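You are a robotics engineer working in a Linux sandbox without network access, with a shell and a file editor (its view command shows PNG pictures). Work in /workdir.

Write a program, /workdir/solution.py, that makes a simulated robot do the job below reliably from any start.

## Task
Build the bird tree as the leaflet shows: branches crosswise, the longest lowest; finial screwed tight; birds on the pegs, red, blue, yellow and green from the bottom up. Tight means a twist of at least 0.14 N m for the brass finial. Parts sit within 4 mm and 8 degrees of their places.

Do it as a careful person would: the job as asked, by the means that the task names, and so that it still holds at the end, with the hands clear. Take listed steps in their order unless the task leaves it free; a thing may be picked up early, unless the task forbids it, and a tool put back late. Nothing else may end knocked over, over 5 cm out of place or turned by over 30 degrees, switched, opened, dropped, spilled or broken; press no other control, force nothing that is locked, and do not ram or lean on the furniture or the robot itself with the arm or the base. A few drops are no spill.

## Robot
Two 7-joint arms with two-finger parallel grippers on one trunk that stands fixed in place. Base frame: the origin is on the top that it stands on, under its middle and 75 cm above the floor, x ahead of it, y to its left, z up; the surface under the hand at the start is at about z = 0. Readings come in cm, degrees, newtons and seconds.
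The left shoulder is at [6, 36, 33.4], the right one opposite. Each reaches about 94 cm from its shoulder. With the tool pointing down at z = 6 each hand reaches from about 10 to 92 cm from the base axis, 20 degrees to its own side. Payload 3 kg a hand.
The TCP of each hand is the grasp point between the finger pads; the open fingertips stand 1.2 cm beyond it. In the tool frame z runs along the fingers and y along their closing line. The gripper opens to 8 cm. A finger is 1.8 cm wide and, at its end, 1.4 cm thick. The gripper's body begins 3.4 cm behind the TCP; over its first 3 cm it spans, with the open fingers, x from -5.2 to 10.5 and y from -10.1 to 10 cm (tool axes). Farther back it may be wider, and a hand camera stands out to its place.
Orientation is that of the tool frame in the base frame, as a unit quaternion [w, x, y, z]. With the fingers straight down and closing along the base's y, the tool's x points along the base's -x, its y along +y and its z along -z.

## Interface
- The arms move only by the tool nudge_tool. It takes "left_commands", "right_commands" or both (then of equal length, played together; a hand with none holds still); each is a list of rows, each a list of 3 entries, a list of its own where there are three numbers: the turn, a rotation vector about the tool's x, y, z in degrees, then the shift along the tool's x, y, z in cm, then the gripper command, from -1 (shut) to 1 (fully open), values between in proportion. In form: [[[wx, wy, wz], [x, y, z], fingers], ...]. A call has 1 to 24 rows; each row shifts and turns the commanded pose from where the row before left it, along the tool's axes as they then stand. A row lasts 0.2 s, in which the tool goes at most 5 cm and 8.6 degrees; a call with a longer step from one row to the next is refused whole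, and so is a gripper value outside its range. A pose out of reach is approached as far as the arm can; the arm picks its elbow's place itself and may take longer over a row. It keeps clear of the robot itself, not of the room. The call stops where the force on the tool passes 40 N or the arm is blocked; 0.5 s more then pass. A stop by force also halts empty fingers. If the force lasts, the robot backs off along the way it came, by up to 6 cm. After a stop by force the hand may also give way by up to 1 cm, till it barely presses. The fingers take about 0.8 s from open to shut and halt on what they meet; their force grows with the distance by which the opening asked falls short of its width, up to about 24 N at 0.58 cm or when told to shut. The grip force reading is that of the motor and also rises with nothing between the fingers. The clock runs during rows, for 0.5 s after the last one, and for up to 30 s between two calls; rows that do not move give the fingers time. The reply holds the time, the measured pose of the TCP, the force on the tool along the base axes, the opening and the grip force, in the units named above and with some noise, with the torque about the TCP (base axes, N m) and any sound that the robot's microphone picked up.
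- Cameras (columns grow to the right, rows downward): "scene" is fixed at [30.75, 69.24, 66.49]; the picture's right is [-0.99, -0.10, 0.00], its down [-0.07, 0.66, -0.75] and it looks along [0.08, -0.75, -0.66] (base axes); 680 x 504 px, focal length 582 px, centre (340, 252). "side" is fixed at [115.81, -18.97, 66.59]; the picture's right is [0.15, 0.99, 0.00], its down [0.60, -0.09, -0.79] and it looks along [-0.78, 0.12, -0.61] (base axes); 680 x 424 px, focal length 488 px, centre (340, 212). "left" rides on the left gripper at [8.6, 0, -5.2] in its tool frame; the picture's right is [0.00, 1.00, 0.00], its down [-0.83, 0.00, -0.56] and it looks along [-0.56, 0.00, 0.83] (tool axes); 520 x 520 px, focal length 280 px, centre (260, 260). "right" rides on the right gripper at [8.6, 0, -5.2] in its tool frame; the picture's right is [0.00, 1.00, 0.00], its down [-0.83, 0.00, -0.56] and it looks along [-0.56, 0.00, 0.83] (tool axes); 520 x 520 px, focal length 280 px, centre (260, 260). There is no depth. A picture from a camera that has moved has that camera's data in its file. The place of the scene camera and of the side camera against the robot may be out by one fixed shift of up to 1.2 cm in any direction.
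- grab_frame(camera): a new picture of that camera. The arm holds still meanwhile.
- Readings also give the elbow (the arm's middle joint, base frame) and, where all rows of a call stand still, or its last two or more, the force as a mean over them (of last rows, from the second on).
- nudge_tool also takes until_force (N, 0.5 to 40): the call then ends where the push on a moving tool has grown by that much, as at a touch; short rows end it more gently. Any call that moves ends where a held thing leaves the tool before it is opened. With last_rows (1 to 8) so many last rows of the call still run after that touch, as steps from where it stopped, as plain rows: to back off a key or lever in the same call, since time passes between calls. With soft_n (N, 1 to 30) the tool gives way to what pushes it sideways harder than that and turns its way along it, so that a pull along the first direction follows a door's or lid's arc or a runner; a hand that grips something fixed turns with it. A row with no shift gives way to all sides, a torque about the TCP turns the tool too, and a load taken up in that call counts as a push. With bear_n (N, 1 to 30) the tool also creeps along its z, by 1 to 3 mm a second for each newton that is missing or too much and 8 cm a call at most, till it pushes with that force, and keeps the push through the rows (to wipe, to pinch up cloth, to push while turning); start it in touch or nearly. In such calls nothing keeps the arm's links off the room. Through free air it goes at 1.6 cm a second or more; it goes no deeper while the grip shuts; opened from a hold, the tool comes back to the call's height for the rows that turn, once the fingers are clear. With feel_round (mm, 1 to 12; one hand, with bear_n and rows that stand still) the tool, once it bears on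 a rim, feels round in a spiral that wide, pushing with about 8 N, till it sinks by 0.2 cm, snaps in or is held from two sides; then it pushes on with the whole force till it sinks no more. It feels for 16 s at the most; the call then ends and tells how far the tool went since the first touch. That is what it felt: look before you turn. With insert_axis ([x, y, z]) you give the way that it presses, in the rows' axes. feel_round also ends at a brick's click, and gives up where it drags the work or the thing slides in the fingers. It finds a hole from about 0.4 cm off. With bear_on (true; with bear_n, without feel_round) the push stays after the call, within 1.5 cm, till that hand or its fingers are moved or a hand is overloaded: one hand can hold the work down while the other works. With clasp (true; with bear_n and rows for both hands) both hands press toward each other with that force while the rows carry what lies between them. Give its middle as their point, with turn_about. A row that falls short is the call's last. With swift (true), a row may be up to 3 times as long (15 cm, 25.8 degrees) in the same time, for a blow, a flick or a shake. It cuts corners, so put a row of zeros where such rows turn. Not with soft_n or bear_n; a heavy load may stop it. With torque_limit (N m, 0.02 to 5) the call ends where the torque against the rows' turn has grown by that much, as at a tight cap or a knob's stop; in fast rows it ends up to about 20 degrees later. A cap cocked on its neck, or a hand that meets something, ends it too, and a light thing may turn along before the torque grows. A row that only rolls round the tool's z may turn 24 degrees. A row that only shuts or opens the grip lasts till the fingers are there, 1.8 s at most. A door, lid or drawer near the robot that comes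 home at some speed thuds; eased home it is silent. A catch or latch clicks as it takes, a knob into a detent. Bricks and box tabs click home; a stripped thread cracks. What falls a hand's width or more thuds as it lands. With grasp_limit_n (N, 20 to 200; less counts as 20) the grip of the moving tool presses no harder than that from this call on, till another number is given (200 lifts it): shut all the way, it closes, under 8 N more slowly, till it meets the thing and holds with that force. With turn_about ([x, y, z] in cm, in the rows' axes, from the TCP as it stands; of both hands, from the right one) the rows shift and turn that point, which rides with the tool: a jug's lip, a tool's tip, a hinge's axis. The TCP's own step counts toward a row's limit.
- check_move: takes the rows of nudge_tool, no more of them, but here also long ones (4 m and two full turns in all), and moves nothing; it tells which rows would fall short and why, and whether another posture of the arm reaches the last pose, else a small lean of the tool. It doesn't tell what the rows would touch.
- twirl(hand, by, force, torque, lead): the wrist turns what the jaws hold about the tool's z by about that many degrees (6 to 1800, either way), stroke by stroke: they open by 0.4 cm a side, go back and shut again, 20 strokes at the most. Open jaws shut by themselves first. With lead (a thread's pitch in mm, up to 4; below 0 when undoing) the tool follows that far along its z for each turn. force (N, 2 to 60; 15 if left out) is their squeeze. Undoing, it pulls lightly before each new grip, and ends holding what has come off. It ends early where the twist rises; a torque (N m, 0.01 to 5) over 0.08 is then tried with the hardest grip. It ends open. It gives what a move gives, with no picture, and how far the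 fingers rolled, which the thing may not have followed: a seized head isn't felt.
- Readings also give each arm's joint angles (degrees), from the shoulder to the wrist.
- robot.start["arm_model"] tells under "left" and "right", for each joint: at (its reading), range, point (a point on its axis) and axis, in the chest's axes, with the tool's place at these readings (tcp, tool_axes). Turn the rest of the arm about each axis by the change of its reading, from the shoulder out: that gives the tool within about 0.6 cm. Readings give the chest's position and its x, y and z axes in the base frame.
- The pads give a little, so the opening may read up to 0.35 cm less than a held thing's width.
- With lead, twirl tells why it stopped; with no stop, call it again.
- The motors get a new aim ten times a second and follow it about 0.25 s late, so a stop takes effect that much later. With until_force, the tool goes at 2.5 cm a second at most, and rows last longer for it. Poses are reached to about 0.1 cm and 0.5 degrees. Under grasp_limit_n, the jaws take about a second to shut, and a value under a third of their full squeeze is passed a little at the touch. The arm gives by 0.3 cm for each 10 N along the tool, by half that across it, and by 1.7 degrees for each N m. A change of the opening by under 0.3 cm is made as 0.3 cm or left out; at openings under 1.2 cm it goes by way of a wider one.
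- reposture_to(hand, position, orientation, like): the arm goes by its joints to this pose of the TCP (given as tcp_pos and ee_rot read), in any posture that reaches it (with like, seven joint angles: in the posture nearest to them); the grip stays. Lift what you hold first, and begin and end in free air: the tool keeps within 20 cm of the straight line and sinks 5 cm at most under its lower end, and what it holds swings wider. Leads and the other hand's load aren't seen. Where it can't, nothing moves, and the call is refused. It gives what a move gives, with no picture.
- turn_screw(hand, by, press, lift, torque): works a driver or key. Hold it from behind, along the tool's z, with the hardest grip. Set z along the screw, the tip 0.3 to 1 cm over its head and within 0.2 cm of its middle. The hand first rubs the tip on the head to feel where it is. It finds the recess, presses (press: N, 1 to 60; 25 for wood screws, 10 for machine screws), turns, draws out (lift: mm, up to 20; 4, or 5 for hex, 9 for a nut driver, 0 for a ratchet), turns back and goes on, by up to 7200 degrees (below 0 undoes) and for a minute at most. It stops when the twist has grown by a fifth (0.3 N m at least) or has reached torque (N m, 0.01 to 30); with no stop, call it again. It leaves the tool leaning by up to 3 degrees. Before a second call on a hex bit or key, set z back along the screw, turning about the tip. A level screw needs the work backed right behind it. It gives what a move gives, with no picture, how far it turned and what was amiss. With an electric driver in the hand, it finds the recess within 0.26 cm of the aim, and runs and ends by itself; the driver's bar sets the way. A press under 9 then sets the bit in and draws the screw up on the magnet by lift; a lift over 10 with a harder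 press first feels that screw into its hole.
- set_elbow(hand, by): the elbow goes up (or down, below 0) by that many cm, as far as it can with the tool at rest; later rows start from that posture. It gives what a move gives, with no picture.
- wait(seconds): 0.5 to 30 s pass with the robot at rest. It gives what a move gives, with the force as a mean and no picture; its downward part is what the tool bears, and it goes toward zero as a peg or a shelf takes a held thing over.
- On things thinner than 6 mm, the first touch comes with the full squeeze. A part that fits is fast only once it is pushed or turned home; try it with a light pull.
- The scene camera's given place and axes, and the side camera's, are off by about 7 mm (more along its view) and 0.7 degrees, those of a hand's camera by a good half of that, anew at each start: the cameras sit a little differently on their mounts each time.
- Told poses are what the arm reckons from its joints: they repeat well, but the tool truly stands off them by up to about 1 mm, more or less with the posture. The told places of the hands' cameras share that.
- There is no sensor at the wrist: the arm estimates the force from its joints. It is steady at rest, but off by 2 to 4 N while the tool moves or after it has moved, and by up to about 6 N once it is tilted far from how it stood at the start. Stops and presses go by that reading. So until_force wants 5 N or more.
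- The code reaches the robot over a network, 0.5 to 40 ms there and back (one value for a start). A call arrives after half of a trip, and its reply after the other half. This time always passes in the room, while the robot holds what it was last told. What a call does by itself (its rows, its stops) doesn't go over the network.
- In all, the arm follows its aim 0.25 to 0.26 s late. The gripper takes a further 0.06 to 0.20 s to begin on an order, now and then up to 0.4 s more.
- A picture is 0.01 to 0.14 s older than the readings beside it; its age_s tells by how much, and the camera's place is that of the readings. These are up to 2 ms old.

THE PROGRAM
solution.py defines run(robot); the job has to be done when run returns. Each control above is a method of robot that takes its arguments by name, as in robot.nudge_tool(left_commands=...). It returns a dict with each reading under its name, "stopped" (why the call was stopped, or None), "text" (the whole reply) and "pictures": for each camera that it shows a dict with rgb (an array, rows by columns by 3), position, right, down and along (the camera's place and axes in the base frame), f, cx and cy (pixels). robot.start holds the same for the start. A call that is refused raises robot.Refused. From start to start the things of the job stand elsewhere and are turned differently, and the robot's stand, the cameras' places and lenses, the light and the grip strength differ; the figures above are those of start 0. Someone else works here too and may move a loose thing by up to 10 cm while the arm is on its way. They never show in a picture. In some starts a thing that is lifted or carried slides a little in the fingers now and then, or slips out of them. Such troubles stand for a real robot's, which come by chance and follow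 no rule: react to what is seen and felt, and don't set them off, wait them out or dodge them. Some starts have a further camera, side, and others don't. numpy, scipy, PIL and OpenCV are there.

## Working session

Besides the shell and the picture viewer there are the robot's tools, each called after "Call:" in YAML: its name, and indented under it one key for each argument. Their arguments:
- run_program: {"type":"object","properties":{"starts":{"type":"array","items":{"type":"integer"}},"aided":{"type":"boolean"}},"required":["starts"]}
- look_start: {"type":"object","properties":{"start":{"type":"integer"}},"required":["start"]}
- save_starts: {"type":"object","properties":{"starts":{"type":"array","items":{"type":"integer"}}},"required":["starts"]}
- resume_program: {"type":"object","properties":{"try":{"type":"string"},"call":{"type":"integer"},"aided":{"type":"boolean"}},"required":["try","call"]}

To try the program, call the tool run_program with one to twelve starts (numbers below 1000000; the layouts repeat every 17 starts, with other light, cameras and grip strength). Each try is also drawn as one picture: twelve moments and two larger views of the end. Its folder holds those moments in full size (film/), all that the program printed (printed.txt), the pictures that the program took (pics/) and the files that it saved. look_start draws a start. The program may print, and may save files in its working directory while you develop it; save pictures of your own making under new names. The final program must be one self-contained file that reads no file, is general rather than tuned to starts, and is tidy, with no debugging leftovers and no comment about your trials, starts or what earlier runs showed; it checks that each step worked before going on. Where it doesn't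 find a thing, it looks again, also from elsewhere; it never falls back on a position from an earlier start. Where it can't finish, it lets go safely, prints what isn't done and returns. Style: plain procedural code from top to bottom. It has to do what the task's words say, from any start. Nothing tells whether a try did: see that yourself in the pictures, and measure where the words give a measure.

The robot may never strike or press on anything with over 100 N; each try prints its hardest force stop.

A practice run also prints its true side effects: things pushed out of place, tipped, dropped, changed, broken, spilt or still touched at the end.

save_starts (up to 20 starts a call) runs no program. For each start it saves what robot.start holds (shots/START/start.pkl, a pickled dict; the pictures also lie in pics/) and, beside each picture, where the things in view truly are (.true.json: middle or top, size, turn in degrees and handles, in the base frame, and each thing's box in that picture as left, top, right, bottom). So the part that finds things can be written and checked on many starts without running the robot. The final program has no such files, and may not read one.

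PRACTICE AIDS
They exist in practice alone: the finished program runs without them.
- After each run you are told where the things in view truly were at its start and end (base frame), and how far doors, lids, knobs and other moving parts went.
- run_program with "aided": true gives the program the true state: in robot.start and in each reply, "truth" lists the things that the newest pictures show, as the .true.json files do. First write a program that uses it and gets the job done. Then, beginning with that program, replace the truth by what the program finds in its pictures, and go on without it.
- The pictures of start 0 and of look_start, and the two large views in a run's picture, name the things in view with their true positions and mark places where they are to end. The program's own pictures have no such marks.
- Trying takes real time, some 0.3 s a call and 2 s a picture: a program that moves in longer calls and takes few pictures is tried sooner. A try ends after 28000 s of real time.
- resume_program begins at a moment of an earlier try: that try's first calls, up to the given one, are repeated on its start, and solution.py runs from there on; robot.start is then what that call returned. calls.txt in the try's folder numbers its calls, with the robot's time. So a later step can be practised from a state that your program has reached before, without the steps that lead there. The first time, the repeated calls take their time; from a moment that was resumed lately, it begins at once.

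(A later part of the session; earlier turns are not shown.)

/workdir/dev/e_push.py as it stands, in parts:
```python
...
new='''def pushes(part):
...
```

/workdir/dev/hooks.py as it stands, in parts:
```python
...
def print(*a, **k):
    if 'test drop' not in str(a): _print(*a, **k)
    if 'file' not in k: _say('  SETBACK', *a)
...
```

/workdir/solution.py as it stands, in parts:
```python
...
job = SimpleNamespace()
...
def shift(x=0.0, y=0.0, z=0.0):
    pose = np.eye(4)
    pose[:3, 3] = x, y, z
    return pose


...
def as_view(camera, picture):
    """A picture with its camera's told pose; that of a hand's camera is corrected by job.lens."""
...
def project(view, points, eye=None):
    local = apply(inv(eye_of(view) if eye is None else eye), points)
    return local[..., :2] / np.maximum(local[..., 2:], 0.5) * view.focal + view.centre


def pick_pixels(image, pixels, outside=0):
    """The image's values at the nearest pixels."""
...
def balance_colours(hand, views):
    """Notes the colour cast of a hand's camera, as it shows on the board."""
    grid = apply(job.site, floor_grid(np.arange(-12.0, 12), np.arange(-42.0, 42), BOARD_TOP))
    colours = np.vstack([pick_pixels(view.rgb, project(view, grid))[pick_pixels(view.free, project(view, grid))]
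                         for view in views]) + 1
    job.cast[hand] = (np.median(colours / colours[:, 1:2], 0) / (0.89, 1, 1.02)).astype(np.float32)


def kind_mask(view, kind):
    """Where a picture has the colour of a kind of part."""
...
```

```bash
cd /workdir; cat dev/hooks.py; cat mk.sh clean.sh; ls dev; sed -n 330,434p runs/054_start1007/calls.txt | tr '\n' ';'; ls runs/054_start1007/pics | tail -90 | grep png | tr '\n' ' '
```

```text
# ======== practice hooks
import pickle as _pk, time as _tm, os as _os, traceback as _tb
np.set_printoptions(precision=2, suppress=True, linewidth=200)
_D = SimpleNamespace(n=0, k=0, truth={}, t0=_tm.time(), log=open('log.txt', 'w'), quiet=0)
_LIMIT = 5400
def _say(*a): print(f"[{_D.n} {job.now['time']:.0f}s]", *a, file=_D.log, flush=True)
class _Proxy:
    def __init__(s, r, start): s._r, s.start, s.Refused = r, start, r.Refused
    def __getattr__(s, name):
        def f(**kw):
            if _tm.time() - _D.t0 > _LIMIT: raise RuntimeError('practice time limit')
            try: r = getattr(s._r, name)(**kw); _D.n += 1
            except s.Refused as e:
                _say('   REFUSED', name, str(e)[:90], kw.get('hand'), np.round(kw.get('like', 0)), 'from', posture(kw['hand']).round() if 'hand' in kw else ''); raise
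            if r.get('truth'): _D.truth = r['truth']
            heard = [l for l in r['text'].split('\n') if 'heard' in l or 'leant' in l or 'struck' in l or l.startswith(('stopped:', 'fingers rolled'))]
            if name == 'twirl': _say('   twirl', kw['by'], r.get('stopped'), tool_pose(kw['hand'])[2, 3].round(2), r[kw['hand'] + '_tcp_pos'], r[kw['hand'] + '_width'])
            if r.get('stopped') or heard: _say('   !', name, (r.get('stopped') or '')[:110], heard or '')
            return r
        return f
def _true(part, pose):
    T = _D.truth.get('things', []) if isinstance(_D.truth, dict) else _D.truth
    if not T or pose is None: return ''
    off = {'stem': (0, 0, 10), 'branch': (0, 0, .925), 'finial': (0, 0, 1.5), None: (0, 0, 2.6)}.get(part.kind, (-.39, 0, 1.86) if part.kind in BIRD_COLOURS else (0, 0, 1.6))
    c = apply(pose, np.array([off]))[0]; t = min(T, key=lambda t: norm(c - t['centre']))
    if norm(c - t['centre']) > 1.5: return ''
    return f"err{c - t['centre']} l{lean_of(pose):.1f}/{t['tilt']} h{heading_of(pose[:, 0]):.0f}/{t['yaw']}"
def _desc(T):
    T = inv(job.site) @ T
    return f"({T[0,3]:.1f} {T[1,3]:.1f} {T[2,3]:.1f} h{heading_of(np.cross(T[:3,1],[0,0,-1])):.0f} t{np.degrees(np.arctan2(-T[2,0],-T[2,2])):.0f} r{np.degrees(np.arcsin(T[2,1])):.0f})"
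def _overlay(shape, seen, v, covers, size=260):
    c = apply(seen, shape.middle[None])[0]; half = min(norm(shape.corners - shape.middle, axis=1).max() * 1.3, 12)
    x = project(v, c[None], np.eye(4))[0]; w = min(half / max(c[2], 1) * v.focal, 260); k = size / 2 / w
    if w == 260: x = v.centre
    A = np.array([[k, 0, size / 2 - k * x[0]], [0, k, size / 2 - k * x[1]]])
    im = cv2.warpAffine(v.rgb, A, (size, size), flags=cv2.INTER_CUBIC); im = (255 * (np.clip(im, 0, 255) / 255) ** .75).astype(np.uint8)
    p, n, wt, o = visible_edges(shape, v, seen, covers)
    for q, oo in zip(project(v, p, inv(seen)) @ A[:, :2].T + A[:, 2], o):
        cv2.circle(im, tuple(int(a) for a in np.rint(q * 8)), 4, (0, 255, 255) if oo else (255, 0, 255), -1, cv2.LINE_AA, 3)
    return im
def _state(): return {k: v for k, v in vars(job).items() if k not in ('robot', 'debug_fits', 'debug_plan', 'worked_out', 'now')}
def _pic(tag, part, poses, views):
    _os.makedirs('ov', exist_ok=True); _D.k += 1
    ims = [_overlay(part.shape, inv(eye_of(v)) @ P, v, covers_for(part, P)(v)) for P, v in zip(poses, views)]
    cv2.imwrite(f'ov/{_D.n:04d}_{tag}_{part.kind}.jpg', np.hstack(ims)[..., ::-1])
def _keep(tag, part, views, **more):
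    "the inputs of a fit, to repeat it offline"
    _os.makedirs('fits', exist_ok=True)
    slim = [{k: (x.astype(np.uint8) if k == 'rgb' else x) for k, x in vars(v).items() if k != 'kinds'} for v in views]
    for s, v in zip(slim, views): s['rgb'] = cv2.imencode('.png', np.clip(np.rint(v.rgb), 0, 255).astype(np.uint8))[1]
    parts = [{k: x for k, x in vars(p).items() if k != 'shape'} for p in job.parts]
    _pk.dump(dict(views=slim, parts=parts, index=[p is part for p in job.parts].index(True), site=job.site, lens=job.lens, cast=job.cast, leaflet=job.leaflet,
                  base=job.base.pose, truth=_D.truth, now={k: v for k, v in job.now.items() if k != 'pictures'}, **more), open(f'fits/{_D.n:04d}_{tag}.pkl', 'wb'))
def _wrap(name):
    def deco(g):
        f = globals()[name]; globals()[name] = lambda *a, **k: g(f, *a, **k)
    return deco
def _checkpoint(tag):
    _os.makedirs('ck', exist_ok=True)
    now = {k: v for k, v in job.now.items() if k != 'pictures'}
    grasps = {id(p.shape): vars(p.shape).pop('grasps', None) for p in job.parts[::-1] if hasattr(p.shape, 'grasps')}
    _pk.dump((_state(), now, {k: v for k, v in job.robot.start.items() if k != 'pictures'}), open(f'ck/{_D.n}.pkl', 'wb'))
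    for p in job.parts:
        if grasps.get(id(p.shape)) is not None: p.shape.grasps = grasps[id(p.shape)]
    _say(tag)
@_wrap('install')
def _(f, part):
    _checkpoint(f'=== {part.name} ' + ('lost' if part.pose is None else f'{(inv(job.site) @ part.pose)[:3, 3]} lean {lean_of(part.pose):.0f}') + f' real {_tm.time() - _D.t0:.0f}')
    return f(part)
@_wrap('next_to_take')
def _(f, part):
    r = f(part)
    if r is not part or part.cramped: _say('  TIGHT', r.name, part.cramped)
    return r
@_wrap('choose_grasp')
def _(f, part, *a, **k):
    t = _tm.time(); h, g = f(part, *a, **k)
    if h is None: _say('  no grasp')
    else: _say(f'  grasp {h} w{g.width:.1f} g{g.cost:.1f} {_desc(part.pose @ g.taken)} [{_tm.time() - t:.0f}s]')
    return h, g
_fits = []
@_wrap('settled')
def _(f, *a, **k):
    r = f(*a, **k); _fits.append(r[1]); return r
@_wrap('refit')
def _(f, part, views, *a):
    P = part.pose; _fits.clear(); _keep('refit', part, views); r = f(part, views, *a)
    _say(f'  refit {part.name} q{_fits[0]:.2f}/{max(_fits):.2f}', 'LOST' if part.pose is None else f'moved {(centre_of(part.shape, part.pose) - centre_of(part.shape, P))} rot {norm(rotation_between(P, part.pose)):.0f}', _true(part, part.pose))
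    _pic('refit', part, [P if part.pose is None else part.pose] * len(views), views); return r
@_wrap('fit_in_hand')
def _(f, part, views):
    P = part.in_hand; _keep('hand', part, views); q = f(part, views)
    _say(f'  in hand q{q:.2f} w{job.now[part.hand + "_width"]} d{(centre_of(part.shape, part.in_hand) - centre_of(part.shape, P))} r{rotation_between(inv(part.in_hand), inv(P))}', _true(part, views[-1].tool @ part.in_hand))
    _pic('hand', part, [v.tool @ part.in_hand for v in views], views); return q
@_wrap('fit_mate')
def _(f, part, views):
    m = mate_of(part); P = m.pose; _keep('mate', part, views); q = f(part, views); tip = np.array([[0, 0, 20. * (m.kind == 'stem') + 4 * (m.kind is None)]])
    _say(f'  mate q{q:.2f} d{(apply(m.pose, tip) - apply(P, tip))[0]} r{rotation_between(P, m.pose)}', _true(m, m.pose))
    _pic('mate', m, [m.pose] * len(views), views); return q
@_wrap('straighten')
def _(f, part, pose):
    _checkpoint(f'  STRAIGHTEN {part.name} {twist_of(pose):.1f}'); return f(part, pose)
@_wrap('pose_on_seat')
def _(f, part, views, *a):
    _keep('seat', part, views); g = globals(); fp = g['fit_pose']; got = []
    g['fit_pose'] = lambda *a, **k: (got.append(fp(*a, **k)), got[-1])[1]
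    r = f(part, views, *a); g['fit_pose'] = fp; P, q = next((x for x in got if x[0] is r), got[1]); seat = mate_of(part).pose @ inv(mate_of(part).seat) @ part.seat
    _say(f'  seated {r is not None} tw{twist_of(P):.1f} q{q:.2f} d{centre_of(part.shape, P) - centre_of(part.shape, seat)} r{rotation_between(seat, P)}', _true(part, P))
    _pic('seat', part, [P] * len(views), views); return r
@_wrap('feel_to')
def _(f, hand, goal, *a):
    r = f(hand, goal, *a); _say(f'  feel {_desc(goal)} short {r:.2f} off {(tool_pose(hand) - goal)[:3, 3]} F {job.now[hand + "_ft_force"]} w{job.now[hand + "_width"]}'); return r
@_wrap('mount')
def _(f, part):
    _checkpoint('  mount'); return f(part)
@_wrap('choose_seat')
def _(f, part, *a, **k):
    s, d = f(part, *a, **k); _say('  seat', None if s is None else f'{_desc(s @ inv(part.in_hand))} drop {d:.1f}'); return s, d
_print = print
def print(*a, **k):
    if 'test drop' not in str(a): _print(*a, **k)
    if 'file' not in k: _say('  SETBACK', *a)
@_wrap('branch_sag')
def _(f, part, seat, view):
    _keep('sag', part, [view], seat=seat); r = f(part, seat, view); _say(f'  sag {r:.2f}'); return r
@_wrap('fit_at')
def _(f, *a, **k):
    r = f(*a, **k); job.debug_fits = getattr(job, 'debug_fits', []) + [r]; return r
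@_wrap('find_parts')
def _(f, views, least, *a, **k):
    lost = [p for p in job.parts if p.pose is None]; job.debug_fits = []; t = _tm.time(); f(views, least, *a, **k)
    if 0 < len(lost) < 8:
        _say('  find', [(p.name, 'no' if p.pose is None else f'{(inv(job.site) @ p.pose)[:3, 3]} {_true(p, p.pose)}') for p in lost], sorted([round(float(x[1]), 2) for x in job.debug_fits])[::-1][:4], f'[{_tm.time() - t:.0f}s]')
        for p in lost:
            if p.pose is not None: vs = best_views(centre_of(p.shape, p.pose), views); _pic('find', p, [p.pose] * len(vs), vs)
@_wrap('look_over')
def _(f):
    _checkpoint('=== look over'); return f()
for _n in ('put_down', 'search', 'screw_tight'):
    @_wrap(_n)
    def _(f, part, *a, _n=_n):
        _say(' ', _n); r = f(part, *a); _say(' ', _n, 'done', r, '' if part.hand is None else tool_pose(part.hand)[:3, 3]); return r
_run = run
def run(robot):
    try:
        if 'arm_model' in robot.start and robot.start['time'] == 0 or not _RESUME: _run(_Proxy(robot, robot.start))
        else:
            state, now, start = _pk.load(open('/workdir/runs/%s/ck/%d.pkl' % _RESUME, 'rb'))
            vars(job).update(state); job.now = now; job.robot = _Proxy(robot, start); _D.n = _RESUME[1]; job.worked_out = {}; job.failed = []; job.tried = None; job.rested = []; job.base.seat = job.site
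            for p in job.parts:
                p.cramped = p.amiss = False; p.shallow = getattr(p, 'shallow', False)
                if p.built and not hasattr(p, 'seat'): p.seat = p.pose
            g = globals(); g['wake_up'] = lambda r: None; g['prepare'] = lambda: None
            g['experiment']() if 'experiment' in g else _run(None)
    except Exception: _say(_tb.format_exc()); raise
    finally: _say('END real', round(_tm.time() - _D.t0), 'cpu', round(_tm.process_time()), 'MB', __import__('resource').getrusage(0).ru_maxrss // 1024, [p.name for p in job.parts if not p.built])
def _one_thread():
    import ctypes
    cv2.setNumThreads(1)
        for f in ('scipy_openblas_set_num_threads64_', 'scipy_openblas_set_num_threads', 'openblas_set_num_threads'):
            if hasattr(ctypes.CDLL(lib), f): getattr(ctypes.CDLL(lib), f)(1)
try: _one_thread()
except Exception: pass
@_wrap('push_aside')
def _(f, part):
    _checkpoint('  PUSH ' + part.name); return f(part)
#!/bin/bash
# mk.sh [run call [experiment.py]]  builds solution.py with practice hooks
cd /workdir
(for f in src/*.py; do cat $f; echo; done; if [ -n "$1" ]; then echo "_RESUME=('$1',$2)"; else echo "_RESUME=None"; fi; cat dev/hooks.py $3) > solution.py
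python -c "import ast;ast.parse(open('solution.py').read())" && python -m pyflakes solution.py 2>/dev/null | grep -v "redefinition of unused '_'" | head
#!/bin/bash
cd /workdir
python - <<'PY'
import glob
open('solution.py','w').write('\n\n\n'.join(open(f).read().strip('\n') for f in sorted(glob.glob('src/*.py')))+'\n')
PY
a.txt
b.txt
bad_near.pkl
bad_peg.pkl
cal0.py
cal_left.npy
cal_right.npy
d1.py
d10.py
d11.py
d12.py
d13.py
d14.py
d15.py
d16.py
d17.py
d18.py
d19.py
d2.py
d20.py
d21.py
d22.py
d23.py
d24.py
d3.py
d4.py
d5.py
d6.py
d7.py
d8.py
d9.py
e1.py
e2.py
e3.py
e4.py
e5.py
e6.py
ed.py
fake.py
hooks.py
kin.py
leaf.png
leaf.py
lg.sh
m1.py
m2.py
m3.py
m4.py
mc.py
mc1.txt
mont.py
o.png
o1.png
o2.png
o3.png
orth2.py
ortho.py
ov.py
p1.py
reg.py
sag.pkl
sc0.png
sc12.png
sc16.png
sc4.png
sc8.png
sd.png
sect.sh
shapefit.py
sm.py
solution_020.py
solution_023.py
src_bak1
src_bak2
src_bak3
src_bak4
src_bak5
src_bak6
src_bak7
src_bak8
src_bak9
survey0.pkl
survey1.pkl
survey10.pkl
survey11.pkl
survey12.pkl
survey13.pkl
survey14.pkl
survey15.pkl
survey16.pkl
survey2.pkl
survey3.pkl
survey4.pkl
survey5.pkl
survey6.pkl
survey7.pkl
survey8.pkl
survey9.pkl
t.py
t1.py
t2.py
t3.py
t4.py
t_b0.py
t_b1.py
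t_b2.py
t_bulge.py
t_j1.py
t_lean.py
t_meet.py
t_post.py
t_post2.py
t_ref.py
t_refits.py
t_rim.py
t_rim2.py
t_s104.py
t_seat.py
t_tw.py
t_tw2.py
t_tw3.py
t_way.py
tp.py
tpA.txt
tpB.txt
tpa.txt
tpb.txt
tq.py
tr.py
x1.py
x_drop.py
x_feel.py
x_flip.py
x_lean.py
x_lean2.py
x_leg.py
x_lost.py
x_one.py
x_trap.py
x_txt.py
xlib.py
330 485.7 s reposture_to;331 486.8 s reposture_to;332 486.9 s grab_frame;333 491.2 s nudge_tool;334 492.8 s reposture_to;335 494.0 s reposture_to;336 495.4 s reposture_to;337 496.7 s reposture_to;338 496.7 s grab_frame;339 497.9 s nudge_tool;340 497.9 s grab_frame;341 500.1 s nudge_tool;342 503.2 s nudge_tool;343 504.3 s nudge_tool;344 505.5 s nudge_tool;345 505.6 s grab_frame;346 508.0 s reposture_to;347 509.2 s reposture_to;348 510.2 s reposture_to;349 511.2 s reposture_to;350 511.3 s grab_frame;351 512.4 s nudge_tool;352 512.5 s grab_frame;353 514.6 s nudge_tool;354 516.0 s nudge_tool;355 517.1 s nudge_tool;356 520.8 s nudge_tool;357 520.9 s grab_frame;358 526.6 s nudge_tool;359 527.8 s nudge_tool;360 529.4 s nudge_tool;361 530.6 s reposture_to;362 531.7 s reposture_to;363 531.7 s grab_frame;364 533.1 s reposture_to;365 534.2 s reposture_to;366 535.3 s reposture_to;367 535.4 s grab_frame;368 539.6 s nudge_tool;369 541.1 s reposture_to;370 542.2 s reposture_to;371 542.3 s grab_frame;372 543.4 s nudge_tool;373 543.4 s grab_frame;374 548.1 s reposture_to;375 549.6 s reposture_to;376 552.3 s reposture_to;377 553.3 s reposture_to;378 556.2 s reposture_to;379 557.6 s reposture_to;380 557.7 s grab_frame;381 559.7 s reposture_to;382 559.7 s grab_frame;383 561.5 s reposture_to;384 561.5 s grab_frame;385 563.8 s reposture_to;386 563.8 s grab_frame;387 571.4 s reposture_to;388 573.1 s reposture_to;389 573.1 s grab_frame;390 575.0 s reposture_to;391 576.2 s reposture_to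;392 576.2 s grab_frame;393 578.9 s reposture_to;394 579.0 s grab_frame;395 580.3 s reposture_to;396 580.3 s grab_frame;397 582.8 s reposture_to;398 584.5 s reposture_to;399 587.4 s reposture_to;400 587.5 s grab_frame;401 589.6 s reposture_to;402 589.6 s grab_frame;403 591.3 s reposture_to;404 592.6 s reposture_to;405 594.5 s reposture_to;406 594.5 s grab_frame;407 596.1 s reposture_to;408 597.9 s reposture_to;409 599.9 s reposture_to;410 599.9 s grab_frame;411 602.0 s reposture_to;412 602.0 s grab_frame;413 603.1 s reposture_to;414 604.1 s reposture_to;415 604.1 s grab_frame;416 612.6 s reposture_to;417 614.6 s reposture_to;418 617.2 s reposture_to;419 620.2 s reposture_to;420 621.3 s reposture_to;421 622.4 s reposture_to;422 622.4 s grab_frame;423 624.9 s reposture_to;424 624.9 s grab_frame;425 626.8 s reposture_to;426 628.0 s reposture_to;427 628.0 s grab_frame;428 630.1 s reposture_to;429 630.2 s grab_frame;430 631.7 s reposture_to;431 633.9 s reposture_to;432 634.0 s grab_frame;433 635.3 s reposture_to;434 635.3 s grab_frame;361_right.png 367_right.png 372_right.png 378_right.png 380_right.png 385_right.png 390_right.png 393_right.png 398_right.png 404_right.png 408_right.png 413_right.png 415_right.png 422_left.png 424_left.png 426_left.png 428_left.png 432_left.png 435_left.png 437_left.png 439_left.png 443_right.png 445_right.png 449_right.png 453_right.png 456_right.png 459_right.png 466_left.png 468_left.png 471_left.png 473_left.png 477_left.png 479_left.png 482_right.png 484_right.png 489_right.png 491_right.png 496_right.png 498_right.png 501_right.png 504_right.png 509_right.png 511_right.png 513_right.png 516_right.png 
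```

```bash
cd /workdir; sed -n 420,700p src/i_act.py
```

```text
    for twist in (-18, 18, -36, 36) * (part.kind in BIRD_COLOURS):
        other, better = fit_pose(part.shape, seat @ turn("z", twist), views, spread, part.kind, covers)
        if better > quality + 0.05:
            pose, quality = other, better
    off = norm(centre_of(part.shape, pose) - centre_of(part.shape, seat))
    return pose if quality > POOR_MATCH and off < 0.45 and norm(rotation_between(seat, pose)[:2]) < 8 else None


def find_on_seat(part, hand):
    """Looks at a part's seat from one side after another till it is seen there; gives the pose that it has."""
    part.pose, part.built = part.seat, True
    middle, headings = centre_of(part.shape, part.seat), range(0, 360, 30)
    poses = np.vstack([view_poses(middle, 20, headings, (-60, -45)), view_poses(middle, 27, headings, (-50, -25))])
    extra, views = np.repeat([0.0, 3.0], len(poses) // 2), []
    for hand in [hand] * 4 + [HANDS[hand == "left"]] * 3:
        view = look_from(hand, poses, extra)
        if view is not None:
            views.append(view)
            extra += np.where(norm(rotation_between(view.tool, poses), axis=1) < 40, np.inf, 0)
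            pose = pose_on_seat(part, views[-2:]) if len(views) > 1 else None
            if pose is not None:
                return pose
    lose(part, part.seat[:3, 3])
    raise Setback("it is not seen in its place")


def twist_of(pose):
    """How far a bird is turned off the way in which it should look."""
    return heading_of((inv(job.site) @ pose)[:, 0])


def straighten(bird, pose):
    """Takes hold of a bird on its peg and turns it till it looks ahead."""
    grasps = grasps_of(bird)[grasps_of(bird).cost < SHALLOW]
    peg = norm((seats(bird)[0] - pose)[:, :3, 3], axis=1).argmin()
    cost = np.array([mount_costs(hand, bird, grasps.held, grasps.width)[0][:, peg] + grasps.cost for hand in HANDS])
    if np.isinf(cost.min()):
        raise Setback("there is no room to turn it")
    hand, grasp = HANDS[cost.min(1).argmin()], grasps[cost.min(0).argmin()]
    set_opening(hand, widest_opening(hand, bird, pose @ grasp.held, grasp.width))
    pose = pose_on_seat(bird, views_beside(hand, pose @ grasp.held, AIM_BACK))
    if pose is None:
        raise Setback("it is not seen well enough to turn it")
    if abs(twist_of(pose)) > ASKEW / 2:
        move(hand, pose @ grasp.held @ shift(z=-AIM_BACK))
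        if feel_to(hand, pose @ grasp.held, 0.3, 5) > 0.35:
            raise Setback("the hand met something on its way")
        set_opening(hand, 0)
        bird.hand, bird.width, bird.in_hand = hand, grasp.width, inv(grasp.held)
        try:
            move(hand, pose @ turn("z", -twist_of(pose)) @ grasp.held)
        finally:
            let_go(bird, AIM_BACK)


def confirm(part):
    """Makes sure that a part is in its place; a bird that sits askew on its peg is turned."""
    for tries_left in (2, 1, 0):
        pose = find_on_seat(part, job.moving)
        if part.kind not in BIRD_COLOURS:
            return
        part.amiss = abs(twist_of(pose)) > ASKEW
        if not part.amiss or not tries_left:
            return
        try:
            straighten(part, pose)
        except Setback as trouble:
            print("%s: %s" % (part.name, trouble))
            make_room(job.moving)


def mount(part):
    """Puts a held part in its place; false if it is not held in a way that allows that."""
    hand = part.hand
    seat, drop = choose_seat(part)
    if seat is None or part.misses > 1:
        return False
    poses, entry = seats(part)
    views = views_beside(hand, raised(seat @ inv(part.in_hand), poses[0], entry + HOVER), AIM_BACK)
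    if fit_in_hand(part, views) < NO_MATCH:
        return False
    fit_mate(part, views)
    seat, drop = choose_seat(part, like=seat)
    if seat is None:
        raise Setback("it cannot go on as it is held")
    hover = raised(seat @ inv(part.in_hand), poses[0], entry + HOVER)
    move(hand, hover @ shift(z=-AIM_BACK))
    try:
        move(hand, hover, 1.5)
        thread_on(part, seat, -0.3 if part.kind == "stem" else drop)
    except Setback:
        if part.hand is None or is_held(part):  # What slips out here may well have dropped into its place.
            raise
    if part.kind == "finial":
        part.amiss = not screw_tight(part)
    if part.kind in ("stem", *ROUND_KINDS):
        seat = seats(part)[0][0]
    part.seat = mate_of(part).seat @ inv(mate_of(part).pose) @ seat
    try:
        let_go(part, AIM_BACK)
    except Setback:
        part.pose = part.seat
        withdraw(hand, AIM_BACK)
    confirm(part)
    return True


# ---------------------------------------------------------------- the job

def held_part():
    return next((part for part in job.parts if part.hand is not None), None)


def recover(part):
    """After a setback: notes a lost part and takes the hand out of any tight spot."""
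    hand = job.moving
    try:
        if held_part() is not None:
            check_hold(held_part())
    except Setback as trouble:
        print("%s: %s" % (part.name, trouble))
    if part.pose is not None and job.tried:
        job.failed, job.worked_out = job.failed + [job.tried], {}
    make_room(hand)


def install(part):
    """Works on a part till it is seen in its place; now and then it gives ways that have failed another chance."""
    job.due, job.rested, troubled = part, [], False
    for attempt in range(27):
        if attempt % 9 == 0:
            job.failed, job.worked_out = [], {}
        try:
            if troubled:
                recover(part)
            troubled = False
            if held_part() is None:
                if part.pose is None:
                    search(part)
                pick_up(next_to_take(part))
            if is_upturned(held_part()) and held_part().misses < 2:
                hand_over(held_part())
            if part.hand is not None and mount(part):
                return
            put_down(held_part())
        except Setback as trouble:
            print("%s: %s" % (part.name, trouble))
            troubled = True
    raise Failure("the %s could not be put on" % part.name)


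def prepare():
    views = get_bearings()
    job.parts = kit()
    find_parts(views, 0.5)
    job.unseen = []


def take_awkward_first(part):
    """Of the loose parts that are just like one, lets the one that leans most be the next."""
    alike = [other for other in job.parts if other.kind == part.kind and other.shape is part.shape and not other.built]
    other = max(alike, key=lambda other: -1 if other.pose is None else lean_of(other.pose) // 15)
    part.pose, other.pose = other.pose, part.pose


def look_over():
    """Looks at every bird again; one that has come off no longer counts as built."""
    for part in job.parts:
        if part.kind in BIRD_COLOURS:
            try:
                confirm(part)
            except Setback as trouble:
                print("%s: %s" % (part.name, trouble))


def build():
    for _ in range(3):
        for part in job.parts:
            if not part.built:
                take_awkward_first(part)
                install(part)
        look_over()
        if all(part.built for part in job.parts):
            return


def clear_away(hand):
    """Sets down what a hand still holds, if need be right below it, and takes the arm to its rest."""
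    for part in [part for part in job.parts if part.hand == hand]:
        try:
            put_down(part)
        except Setback:
            slide(hand, shift(z=-job.aim[hand][2, 3]) @ job.aim[hand], 0.5, until_force=5)
            set_opening(hand, part.width + 1.5)
            part.hand, part.pose = None, job.aim[hand] @ part.in_hand
            withdraw(hand, LOOK_BACK)
    park(hand)


def run(robot):
    wake_up(robot)
    try:
        prepare()
        build()
    except (Setback, Failure) as trouble:
        print("Giving up: %s." % trouble)
    for hand in sorted(HANDS, key=lambda hand: hand != job.moving):
        try:
            clear_away(hand)
        except Setback as trouble:
            print("The %s arm stays where it is: %s." % (hand, trouble))
    missing = [part.name for part in job.parts if not part.built or part.amiss] if job.parts else ["the whole tree"]
    print("Not done: %s." % ", ".join(missing) if missing else "The bird tree is built.")
```

```bash
cd /workdir; cp solution.py dev/solution_054.py; P=runs/054_start1007/pics; cat $P/413_right.json; python - <<'E'
from PIL import Image
P='runs/054_start1007/pics/'
fs=['413_right','415_right','422_left','424_left','426_left','428_left']
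im=Image.new('RGB',(1560,1040))
for k,f in enumerate(fs): im.paste(Image.open(P+f+'.png'),(520*(k%3),520*(k//3)))
im.save('dev/o.png')
E
```

```text
{"position": [66.54, 2.17, 15.0], "right": [-0.8664, 0.4993, 0.003], "down": [0.4162, 0.7188, 0.5569], "along": [0.2759, 0.4837, -0.8306], "f": 280.0, "cx": 260.0, "cy": 260.0, "age_s": 0.076}
```

View /workdir/dev/o.png

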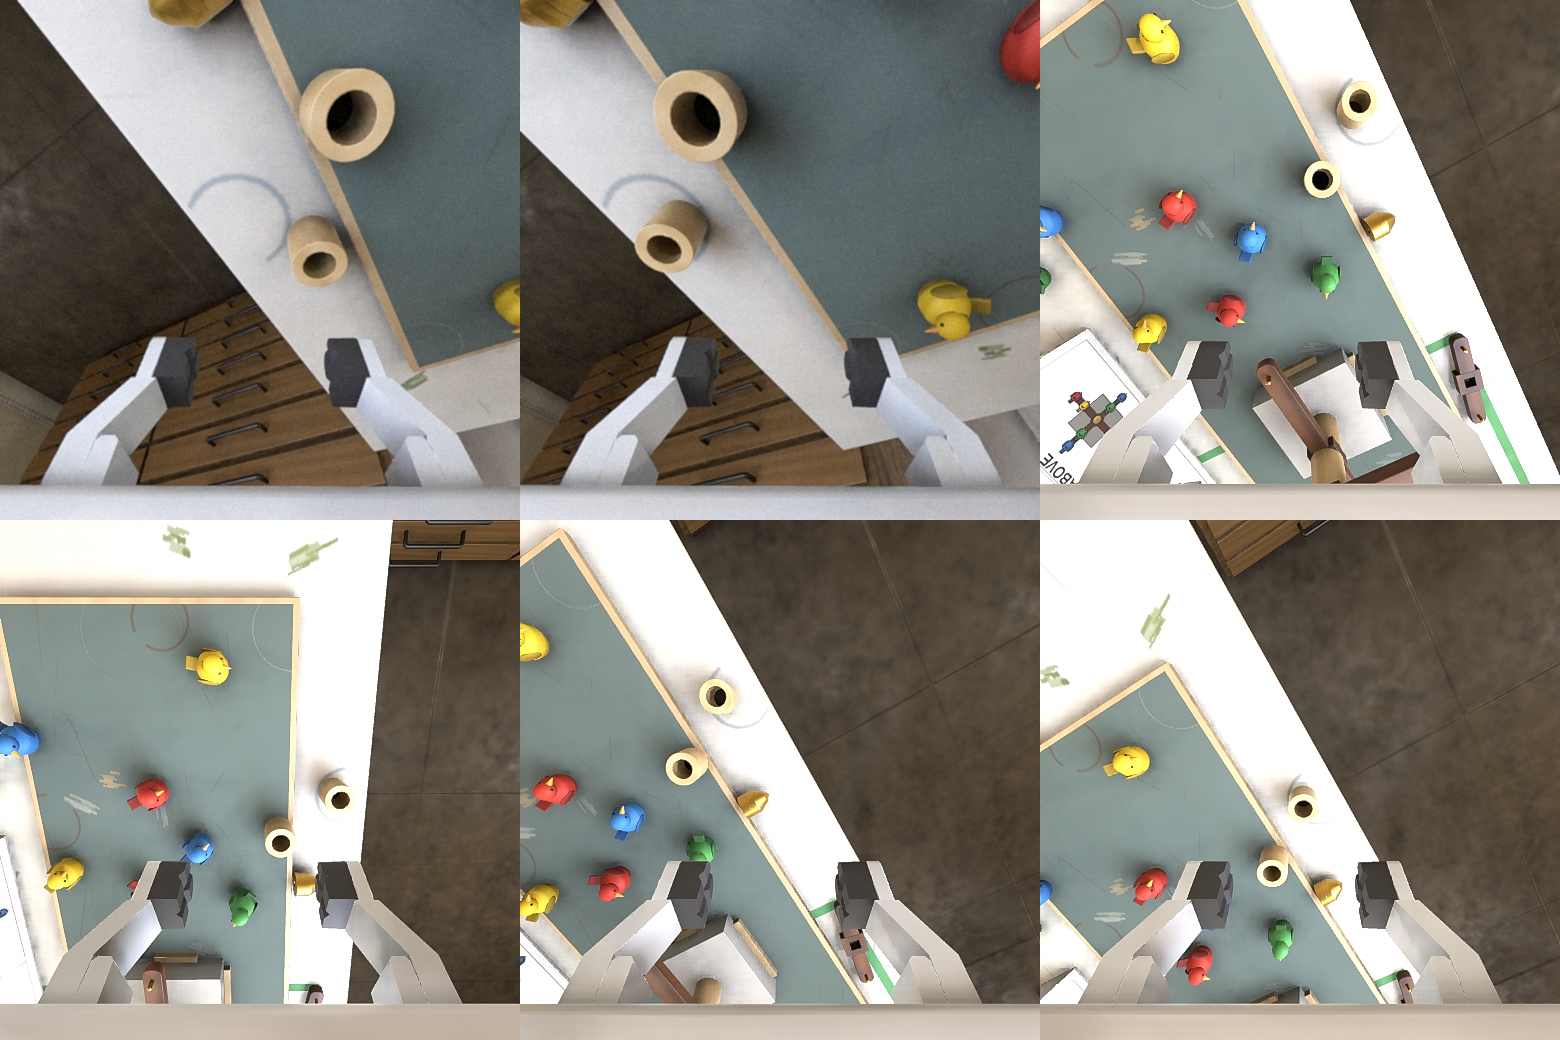

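```bash
cd /workdir; cat dev/fake.py | head -60; cat dev/t_refits.py; cat src/e_fit.py
```

```text
import pickle,sys,importlib.util,subprocess,numpy as np
class Refused(Exception): pass
class Fake:
    Refused=Refused
    def __init__(s,i): s.start=pickle.load(open(f'/workdir/shots/{i}/start.pkl','rb'))
def load(*names):
    import glob,types
    fs=sorted(glob.glob('/workdir/src/*.py')) if not names else [glob.glob(f'/workdir/src/{n}*.py')[0] for n in names]
    m=types.ModuleType('sol')
    for f in fs: exec(compile(open(f).read(),f,'exec'),m.__dict__)
    return m
import glob,types
def data(i,m):
    "loads survey data of start i into module m's job; returns dict of view lists"
    f=sorted(glob.glob(f'/workdir/runs/*_start{i}/data.pkl'))[-1]
    D=pickle.load(open(f,'rb'));r=Fake(i%17);m.wake_up(r);m.job.site=D.pop('site')
    for k in D: D[k]=[types.SimpleNamespace(**{**v,'rgb':v['rgb'].astype(np.float32),'kinds':{}}) for v in D[k]]
    for vs in D.values():
        for v in vs:
            if v.camera in m.HANDS:
                t=v.told@np.linalg.inv(m.CAMERA_MOUNT);t[:3,3]=v.tool[:3,3];v.tool=t;v.told=t@m.CAMERA_MOUNT;v.opening=8.0
    return D
import cv2
from PIL import Image
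def logviews(m,run):
    out=[]
    for tag,cam,r in pickle.load(open(f'/workdir/runs/{run}/log.pkl','rb')):
        p=r['pictures'][cam];R=np.stack([p['right'],p['down'],p['along']],1)@m.CAMERA_MOUNT[:3,:3].T
        m.job.now[cam+'_tcp_pos']=p['position']-R@m.CAMERA_MOUNT[:3,3]-{'left':np.array([.08,-.055,0]),'right':np.array([-.07,-.06,.03])}.get(cam,0)
        v=m.as_view(cam,r['pictures'][cam]);v.tag=tag;out.append(v)
    return out
def overlay(m,shape,seen,v,size=300,half=None,covers=(),centre=None):
    c=m.apply(seen,(shape.corners.mean(0) if centre is None else np.array(centre))[None])[0]
    if half is None: half=np.linalg.norm(shape.corners-shape.corners.mean(0),axis=1).max()*1.25
    x=m.project(v,c[None],np.eye(4))[0];w=half/max(c[2],1)*v.focal;k=size/2/w
    A=np.array([[k,0,size/2-k*x[0]],[0,k,size/2-k*x[1]]])
    im=cv2.warpAffine(v.rgb,A,(size,size),flags=cv2.INTER_CUBIC);im=(255*(np.clip(im,0,255)/255)**.75).astype(np.uint8)
    p,n,wt,o=m.visible_edges(shape,v,seen,covers)
    for q,oo in zip(m.project(v,p,np.linalg.inv(seen))@A[:,:2].T+A[:,2],o):
        cv2.circle(im,tuple(int(a) for a in np.rint(q*8)),5,(0,255,255) if oo else (255,0,255),-1,cv2.LINE_AA,3)
    return im
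def show(ims,cols,f='/workdir/dev/o.png'):
    ims=list(ims)
    while len(ims)%cols: ims.append(ims[0]*0)
    Image.fromarray(np.vstack([np.hstack(ims[i:i+cols]) for i in range(0,len(ims),cols)])).save(f)
import json
def truth(i):
    T={}
    for f in glob.glob(f'/workdir/shots/{i%17}/pics/*.true.json'):
        for t in json.load(open(f))['things']: T[(t['name'],tuple(t['centre']))]=t
    return list(T.values())
STARTS=[1,13,0,4,7,10,11,12]
def surveyed(i,m):
    "sets m.job up as after get_bearings; returns the views"
    fs=sorted(glob.glob(f'/workdir/runs/*_start{i}/data2.pkl'))
    if fs:
        D=pickle.load(open(fs[-1],'rb'));m.wake_up(Fake(i%17))
        for k in ('site','lens','cast','leaflet'): setattr(m.job,k,D[k])
        return [types.SimpleNamespace(**{**v,'rgb':v['rgb'].astype(np.float32),'kinds':{}}) for v in D['views']]
    D=data(i,m)
# all kept refits of some runs with the present code against the backup's
from tq import *
import glob,types
old=types.ModuleType('old')
for f in sorted(glob.glob('/workdir/dev/src_bak7/*.py')): exec(compile(open(f).read(),f,'exec'),old.__dict__)
n=0
for d in sorted(glob.glob(f'/workdir/runs/{sys.argv[1]}_start*')):
    run=d.split('/')[-1]
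    for f in sorted(glob.glob(d+'/fits/*refit.pkl')):
        name=f.split('/')[-1][:-4];R=[]
        for mod in (old,m):
            p,V,D=refit_case(mod,run,name)
            c=(inv(mod.job.site)@p.pose)[:3,3]
            if not(10<abs(c[0])<17.5 or 41<abs(c[1])<48): break
            mod.refit(p,V);R.append(p.pose)
        else:
            n+=1
            if (R[0] is None)!=(R[1] is None) or R[0] is not None and (np.abs(R[0]-R[1])[:3,3].max()>0.08 or np.linalg.norm(m.rotation_between(*R))>3):
                print(run,name,p.name,[None if r is None else ((inv(m.job.site)@r)[:3,3],round(float(m.lean_of(r))),round(float(m.settled(p,r,V)[1]),2)) for r in R],flush=True)
print(n,'compared')
# ---------------------------------------------------------------- fitting a shape to pictures

CHROMA = (2.0 * np.eye(3) - 0.45).astype(np.float32)


def box_planes(box):
    frame, half, rounding = box
    normals = np.vstack([frame[:3, :3].T, -frame[:3, :3].T])
    return np.column_stack([normals, -normals @ frame[:3, 3] - np.tile(half + 0.8 * rounding, 2)])


def crossing(points, eye, planes):
    """Whether the sight lines through some points meet a convex piece, and whether in front of them."""
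    depth = points @ planes[:, :3].T + planes[:, 3]
    rate = (eye - points) @ planes[:, :3].T
    along = -depth / np.where(np.abs(rate) < 1e-9, 1e-9, rate)
    enter, leave = np.where(rate < 0, along, -np.inf).max(1), np.where(rate >= 0, along, np.inf).min(1)
    meets = (enter < leave) & (enter < 1)
    return meets, meets & (leave > 0.002)


def through_bore(shape, eye):
    """Which edge points an eye, in the shape's frame, sees through the other end of its bore."""
    point = shape.point
    along = (2 * (shape.middle[2] - point[:, 2]) / (eye[2] - point[:, 2] + 1e-9))[:, None]
    return norm((point + along * (eye - point))[:, :2], axis=1) < shape.bore - 0.08


def visible_edges(shape, view, seen, covers):
    """The shape's edge points that show when it has the pose seen in the camera's frame.

    Gives them with their outward directions in the picture, the pixels of edge that each
    stands for, and whether each lies on the outline.
    """
    eye = inv(seen)[:3, 3]
    front, other_front = ((facing * (eye - shape.point)).sum(1) > 0 for facing in (shape.facing, shape.other_facing))
    far_rim = (shape.piece < 0) & ~front & through_bore(shape, eye)
    index = np.flatnonzero((front != other_front) | (shape.crease & front) | far_rim)
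    point, outline = shape.point[index], (front != other_front)[index]
    pixel = project(view, point, inv(seen))
    run = project(view, point + 0.1 * shape.run[index], inv(seen)) - pixel
    normal = run[:, ::-1] * (1, -1) / (norm(run, axis=1, keepdims=True) + 1e-9)
    outward = shape.facing[index] + shape.other_facing[index]
    normal *= np.where(((project(view, point + 0.01 * outward, inv(seen)) - pixel) * normal).sum(1) < 0, -1, 1)[:, None]
    shows = (apply(seen, point)[:, 2] > 2) & pick_pixels(view.free, pixel)
    for piece, planes in enumerate(shape.planes):
        meets, hides = crossing(point, eye, planes)
        shows &= ~hides | (shape.piece[index] == piece) | far_rim[index]
        outline &= ~meets | (shape.piece[index] == piece)
    for box in covers:
        shows &= ~crossing(apply(seen, point), np.zeros(3), box_planes(box))[1]
    weight = np.minimum(10 * norm(run, axis=1), 8) * shape.stress[index]
    return point[shows], normal[shows], weight[shows], outline[shows]


def edge_peaks(view, pixel, normal, outline, reach, kind):
    """Along each line, where the picture's four likeliest edges lie, and how likely each is."""
    offsets = np.arange(-reach - 3, reach + 3.1, 0.5)
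    lines = (pixel[:, None] + offsets[:, None] * normal[:, None]).astype(np.float32)
    colour = cv2.remap(view.rgb, lines, None, cv2.INTER_CUBIC, borderMode=cv2.BORDER_REPLICATE)
    slope = norm((colour[:, 2:] - colour[:, :-2]) @ CHROMA, axis=2) / (colour.mean((1, 2))[:, None] + 30)
    before, peak, after = slope[:, 4:-6], slope[:, 5:-5], slope[:, 6:-4]
    score = peak ** 2 / (peak ** 2 + 0.06 ** 2) * ((peak > before) & (peak >= after))
    place = offsets[6:-6] + 0.25 * (before - after) / np.minimum(before - 2 * peak + after, -1e-6)
    if kind is not None:
        own = cv2.remap(kind_mask(view, kind).astype(np.float32), lines, None, cv2.INTER_LINEAR)
        inside, outside = (own[:, :-12] + own[:, 2:-10]) / 2, (own[:, 12:] + own[:, 10:-2]) / 2
        score *= np.where(outline[:, None], (0.55 + 0.45 * inside) * (1 - 0.4 * outside), 1)
    best = np.argsort(-score, 1)[:, :4]
    return np.take_along_axis(place, best, 1), np.take_along_axis(score, best, 1)


def measure_edges(shape, placing, guess, views, kind, covers, reach):
    """For all edge points in all views: the edges found, their scores and weights, and how they move with the guess."""
    found = []
    for view in views:
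        seen = placing(guess, view)
        point, normal, weight, outline = visible_edges(shape, view, seen, covers(view))
        if len(point) > 3:
            pixel = project(view, point, inv(seen))
            nudged = np.array([placing(guess + step, view) for step in 0.01 * np.eye(len(guess))])
            motion = ((project(view, point, inv(nudged)) - pixel) * normal).sum(2).T / 0.01
            span = np.clip(reach * np.percentile(norm(motion, axis=1), 80), 3, 40).round()
            found.append((*edge_peaks(view, pixel, normal, outline, span, kind), weight, motion))
    return [np.concatenate(column) for column in zip(*found)]


def search_edges(place, score, weight, motion, scale):
    """The change of the guess that brings the most edge points onto edges, by ever narrower random trials."""
    random = np.random.default_rng(0)
    some = random.choice(len(weight), 250, p=weight / weight.sum())
    place, score, motion = (values[some].astype(np.float32) for values in (place, score, motion))
    mean, spread = np.zeros(motion.shape[1]), scale ** 2 * np.eye(motion.shape[1])
    for _ in range(6):
        trials = random.multivariate_normal(mean, spread, 400).astype(np.float32)
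        trials[0] = mean
        offsets = trials @ motion.T
        width = np.maximum(0.35 * offsets.std(0), 0.9)[:, None]
        match = (score / (1 + ((offsets[..., None] - place) / width) ** 2)).max(2).mean(1)
        best = trials[np.argsort(0.002 * (trials ** 2).sum(1) - match)[:30]]
        mean, spread = best.mean(0), 1.3 * np.cov(best.T) + 1e-6 * np.eye(len(mean))
    return mean


def fit_edges(shape, placing, count, views, kind=None, covers=lambda view: ()):
    """Finds count numbers, each about 0 +- 1, for which placing(numbers, view) lays the shape on the picture's edges.

    Gives them and the share of the edges that match, which counts for less where few edges show.
    """
    guess, quality = np.zeros(count), 0.0
    for reach, searching in ((2.5, True), (0.8, True), (0.2, False)):
        found = measure_edges(shape, placing, guess, views, kind, covers, reach)
        if not found:
            return guess, 0.0
        place, score, weight, motion = found
        change = search_edges(*found, reach / 2.5) if searching else np.zeros(count)
        for width in (2.0, 1.5, 1.0, 1.0, 0.8, 0.8):
            miss = place - (motion @ change)[:, None]
            match = score * np.exp(-0.5 * (miss / width) ** 2)
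            miss, match = np.take_along_axis(miss, match.argmax(1)[:, None], 1)[:, 0], match.max(1)
            weighted = motion.T * (weight * match / 4)
            change += np.linalg.solve(weighted @ motion + np.eye(count), weighted @ miss - guess - change)
        guess, quality = guess + change, weight @ match / max(weight.sum(), 120)
    return guess, quality


def nudge(numbers):
    return shift(*numbers[:3]) @ spin(numbers[3:])


def calibrate(hand, views):
    """Finds the base, and with it how the hand's camera really sits on its mount; tells how well they match."""
    shape, quality = base_shape(), 0.0
    for site_spread, lens_spread in (((1.2, 1.2, 0.1, 0, 0, 1.5), (0, 0, 0, 0, 0, 0)),
                                     ((0.3, 0.3, 0.1, 0.2, 0.2, 0.5), (0.4, 0.4, 0.5, 0.5, 0.5, 0.5)),
                                     ((0.3, 0.3, 0.1, 0.2, 0.2, 0.5), (0.3, 0.3, 0.3, 0.4, 0.4, 0.4))):
        def placing(numbers, view):
            return inv(eye_of(view) @ nudge(numbers[6:] * lens_spread)) @ job.site @ nudge(numbers[:6] * site_spread)

        numbers, quality = fit_edges(shape, placing, 12, views)
        job.lens[hand] = job.lens[hand] @ nudge(numbers[6:] * lens_spread)
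        site = job.site @ nudge(numbers[:6] * site_spread)
        job.site = shift(*apply(site, np.array([[0, 0, BASE_TOP]]))[0, :2]) @ turn("z", heading_of(site[:, 0]))
    for view in views:
        mask_gripper(view)
    return quality


def covers_for(part, pose):
    """The things that may hide a part at a pose, as a function that gives them in a view's camera frame."""
    others = [other for other in job.parts if other is not part]
    size = norm(part.shape.corners - part.shape.middle, axis=1).max()
    known = {}

    def covers(view):
        if id(view) not in known:
            boxes = furniture(job.site)[:2] * (part.kind is not None) + job.leaflet
            for other in others:
                if other.hand == view.camera:
                    boxes += part_boxes(other, view.tool @ other.in_hand)
                elif other.hand is None and other.pose is not None:
                    boxes += part_boxes(other, other.pose)
            sight, back = np.linspace(eye_of(view)[:3, 3], centre_of(part.shape, pose), 16), inv(eye_of(view))
            near = [box for box in boxes if gaps(sight, [box]).min() < size + 0.7]
            known[id(view)] = [(back @ frame, half - 0.06, rounding) for frame, half, rounding in near]
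        return known[id(view)]

    return covers


def centre_of(shape, pose):
    return apply(pose, shape.middle[None])[..., 0, :]


def swell(shape, amount):
    """Lets a shape seem a little larger or smaller than it is, so that blur is not taken for distance."""
    scale = 1 + amount * (0.003 if shape.outline[0] else 0.02)
    return shift(*shape.middle) @ np.diag([scale, scale, scale, 1]) @ shift(*-shape.middle)


def fit_pose(shape, pose, views, spread, kind, covers):
    """Fits a shape that may be off a pose by a spread: along its own x, y, z, and in turns about its middle."""
    def posed(numbers):
        return pose @ shift(*shape.middle) @ nudge(numbers[:6] * spread) @ shift(*-shape.middle)

    def placing(numbers, view):
        return inv(eye_of(view)) @ posed(numbers) @ swell(shape, numbers[6])

    numbers, quality = fit_edges(shape, placing, 7, views, kind, covers)
    return posed(numbers), quality


def edge_match(shape, pose, views, kind, covers):
    """The share of a shape's edges that lie near edges of the pictures, with no fitting."""
    matched, amount = 0.0, 1.0
    for view in views:
        seen = inv(eye_of(view)) @ pose
        point, normal, weight, outline = visible_edges(shape, view, seen, covers(view))
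        if len(point):
            width = max(1.2, 0.12 * view.focal / norm(seen[:3, 3]))
            place, score = edge_peaks(view, project(view, point, inv(seen)), normal, outline, round(2 * width), kind)
            matched += weight @ (score * np.exp(-0.5 * (place / width) ** 2)).max(1)
            amount += weight.sum()
    return matched / amount
```

```bash
cd /workdir; cat > dev/t_mask.py <<'E'
import sys, json, numpy as np, cv2
from PIL import Image
sys.path.insert(0,'/workdir')
import solution as S
from solution import *
P='runs/054_start1007/pics/'
job.site=shift(52.5,-17); job.lens={}; job.cast={}
def load(f):
    d=json.load(open(P+f+'.json')); d['rgb']=np.array(Image.open(P+f+'.png').convert('RGB'))
    v=as_view('scene',d); v.camera=f.split('_')[1]; return v
fs=['422_left','424_left','426_left','428_left']
vs=[load(f) for f in fs]
balance_colours('left',vs); print(job.cast)
rows=[]
for v in vs:
    m=kind_mask(v,'spacer')
    c=project(v,np.array([[67.,6,2]]))[0].astype(int)
    sl=(slice(max(c[1]-90,0),max(c[1]-90,0)+180),slice(c[0]-90,c[0]+90))
    a=v.rgb[sl].clip(0,255).astype(np.uint8); b=a.copy(); b[m[sl]]=(255,0,255)
    d=a.copy(); d[kind_mask(v,'finial')[sl]]=(255,0,255)
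    rows.append(cv2.resize(np.vstack([a,b,d]),None,fx=2,fy=2,interpolation=cv2.INTER_NEAREST))
    top=project(v,np.array([[70.1+1.2*np.cos(t),9+1.2*np.sin(t),3.2] for t in range(6)]))
    print(pick_pixels(v.rgb,top).round())
Image.fromarray(np.hstack(rows)).save('dev/o.png')
E
OMP_NUM_THREADS=1 python dev/t_mask.py
```

```text
{'left': array([1.022566  , 1.        , 0.95078874], dtype=float32)}
[[255. 255. 255.]
 [255. 255. 254.]
 [255. 242. 184.]
 [ 32.  27.  18.]
 [103.  93.  71.]
 [253. 250. 213.]]
[[255. 255. 255.]
 [254. 254. 245.]
 [251. 250. 224.]
 [ 74.  61.  42.]
 [254. 254. 244.]
 [254. 254. 239.]]
[[255. 254. 201.]
 [247. 242. 200.]
 [255. 253. 198.]
 [255. 246. 189.]
 [255. 251. 196.]
 [254. 236. 177.]]
[[255. 255. 235.]
 [255. 255. 221.]
 [245. 241. 219.]
 [253. 252. 212.]
 [254. 254. 231.]
 [255. 255. 244.]]
```

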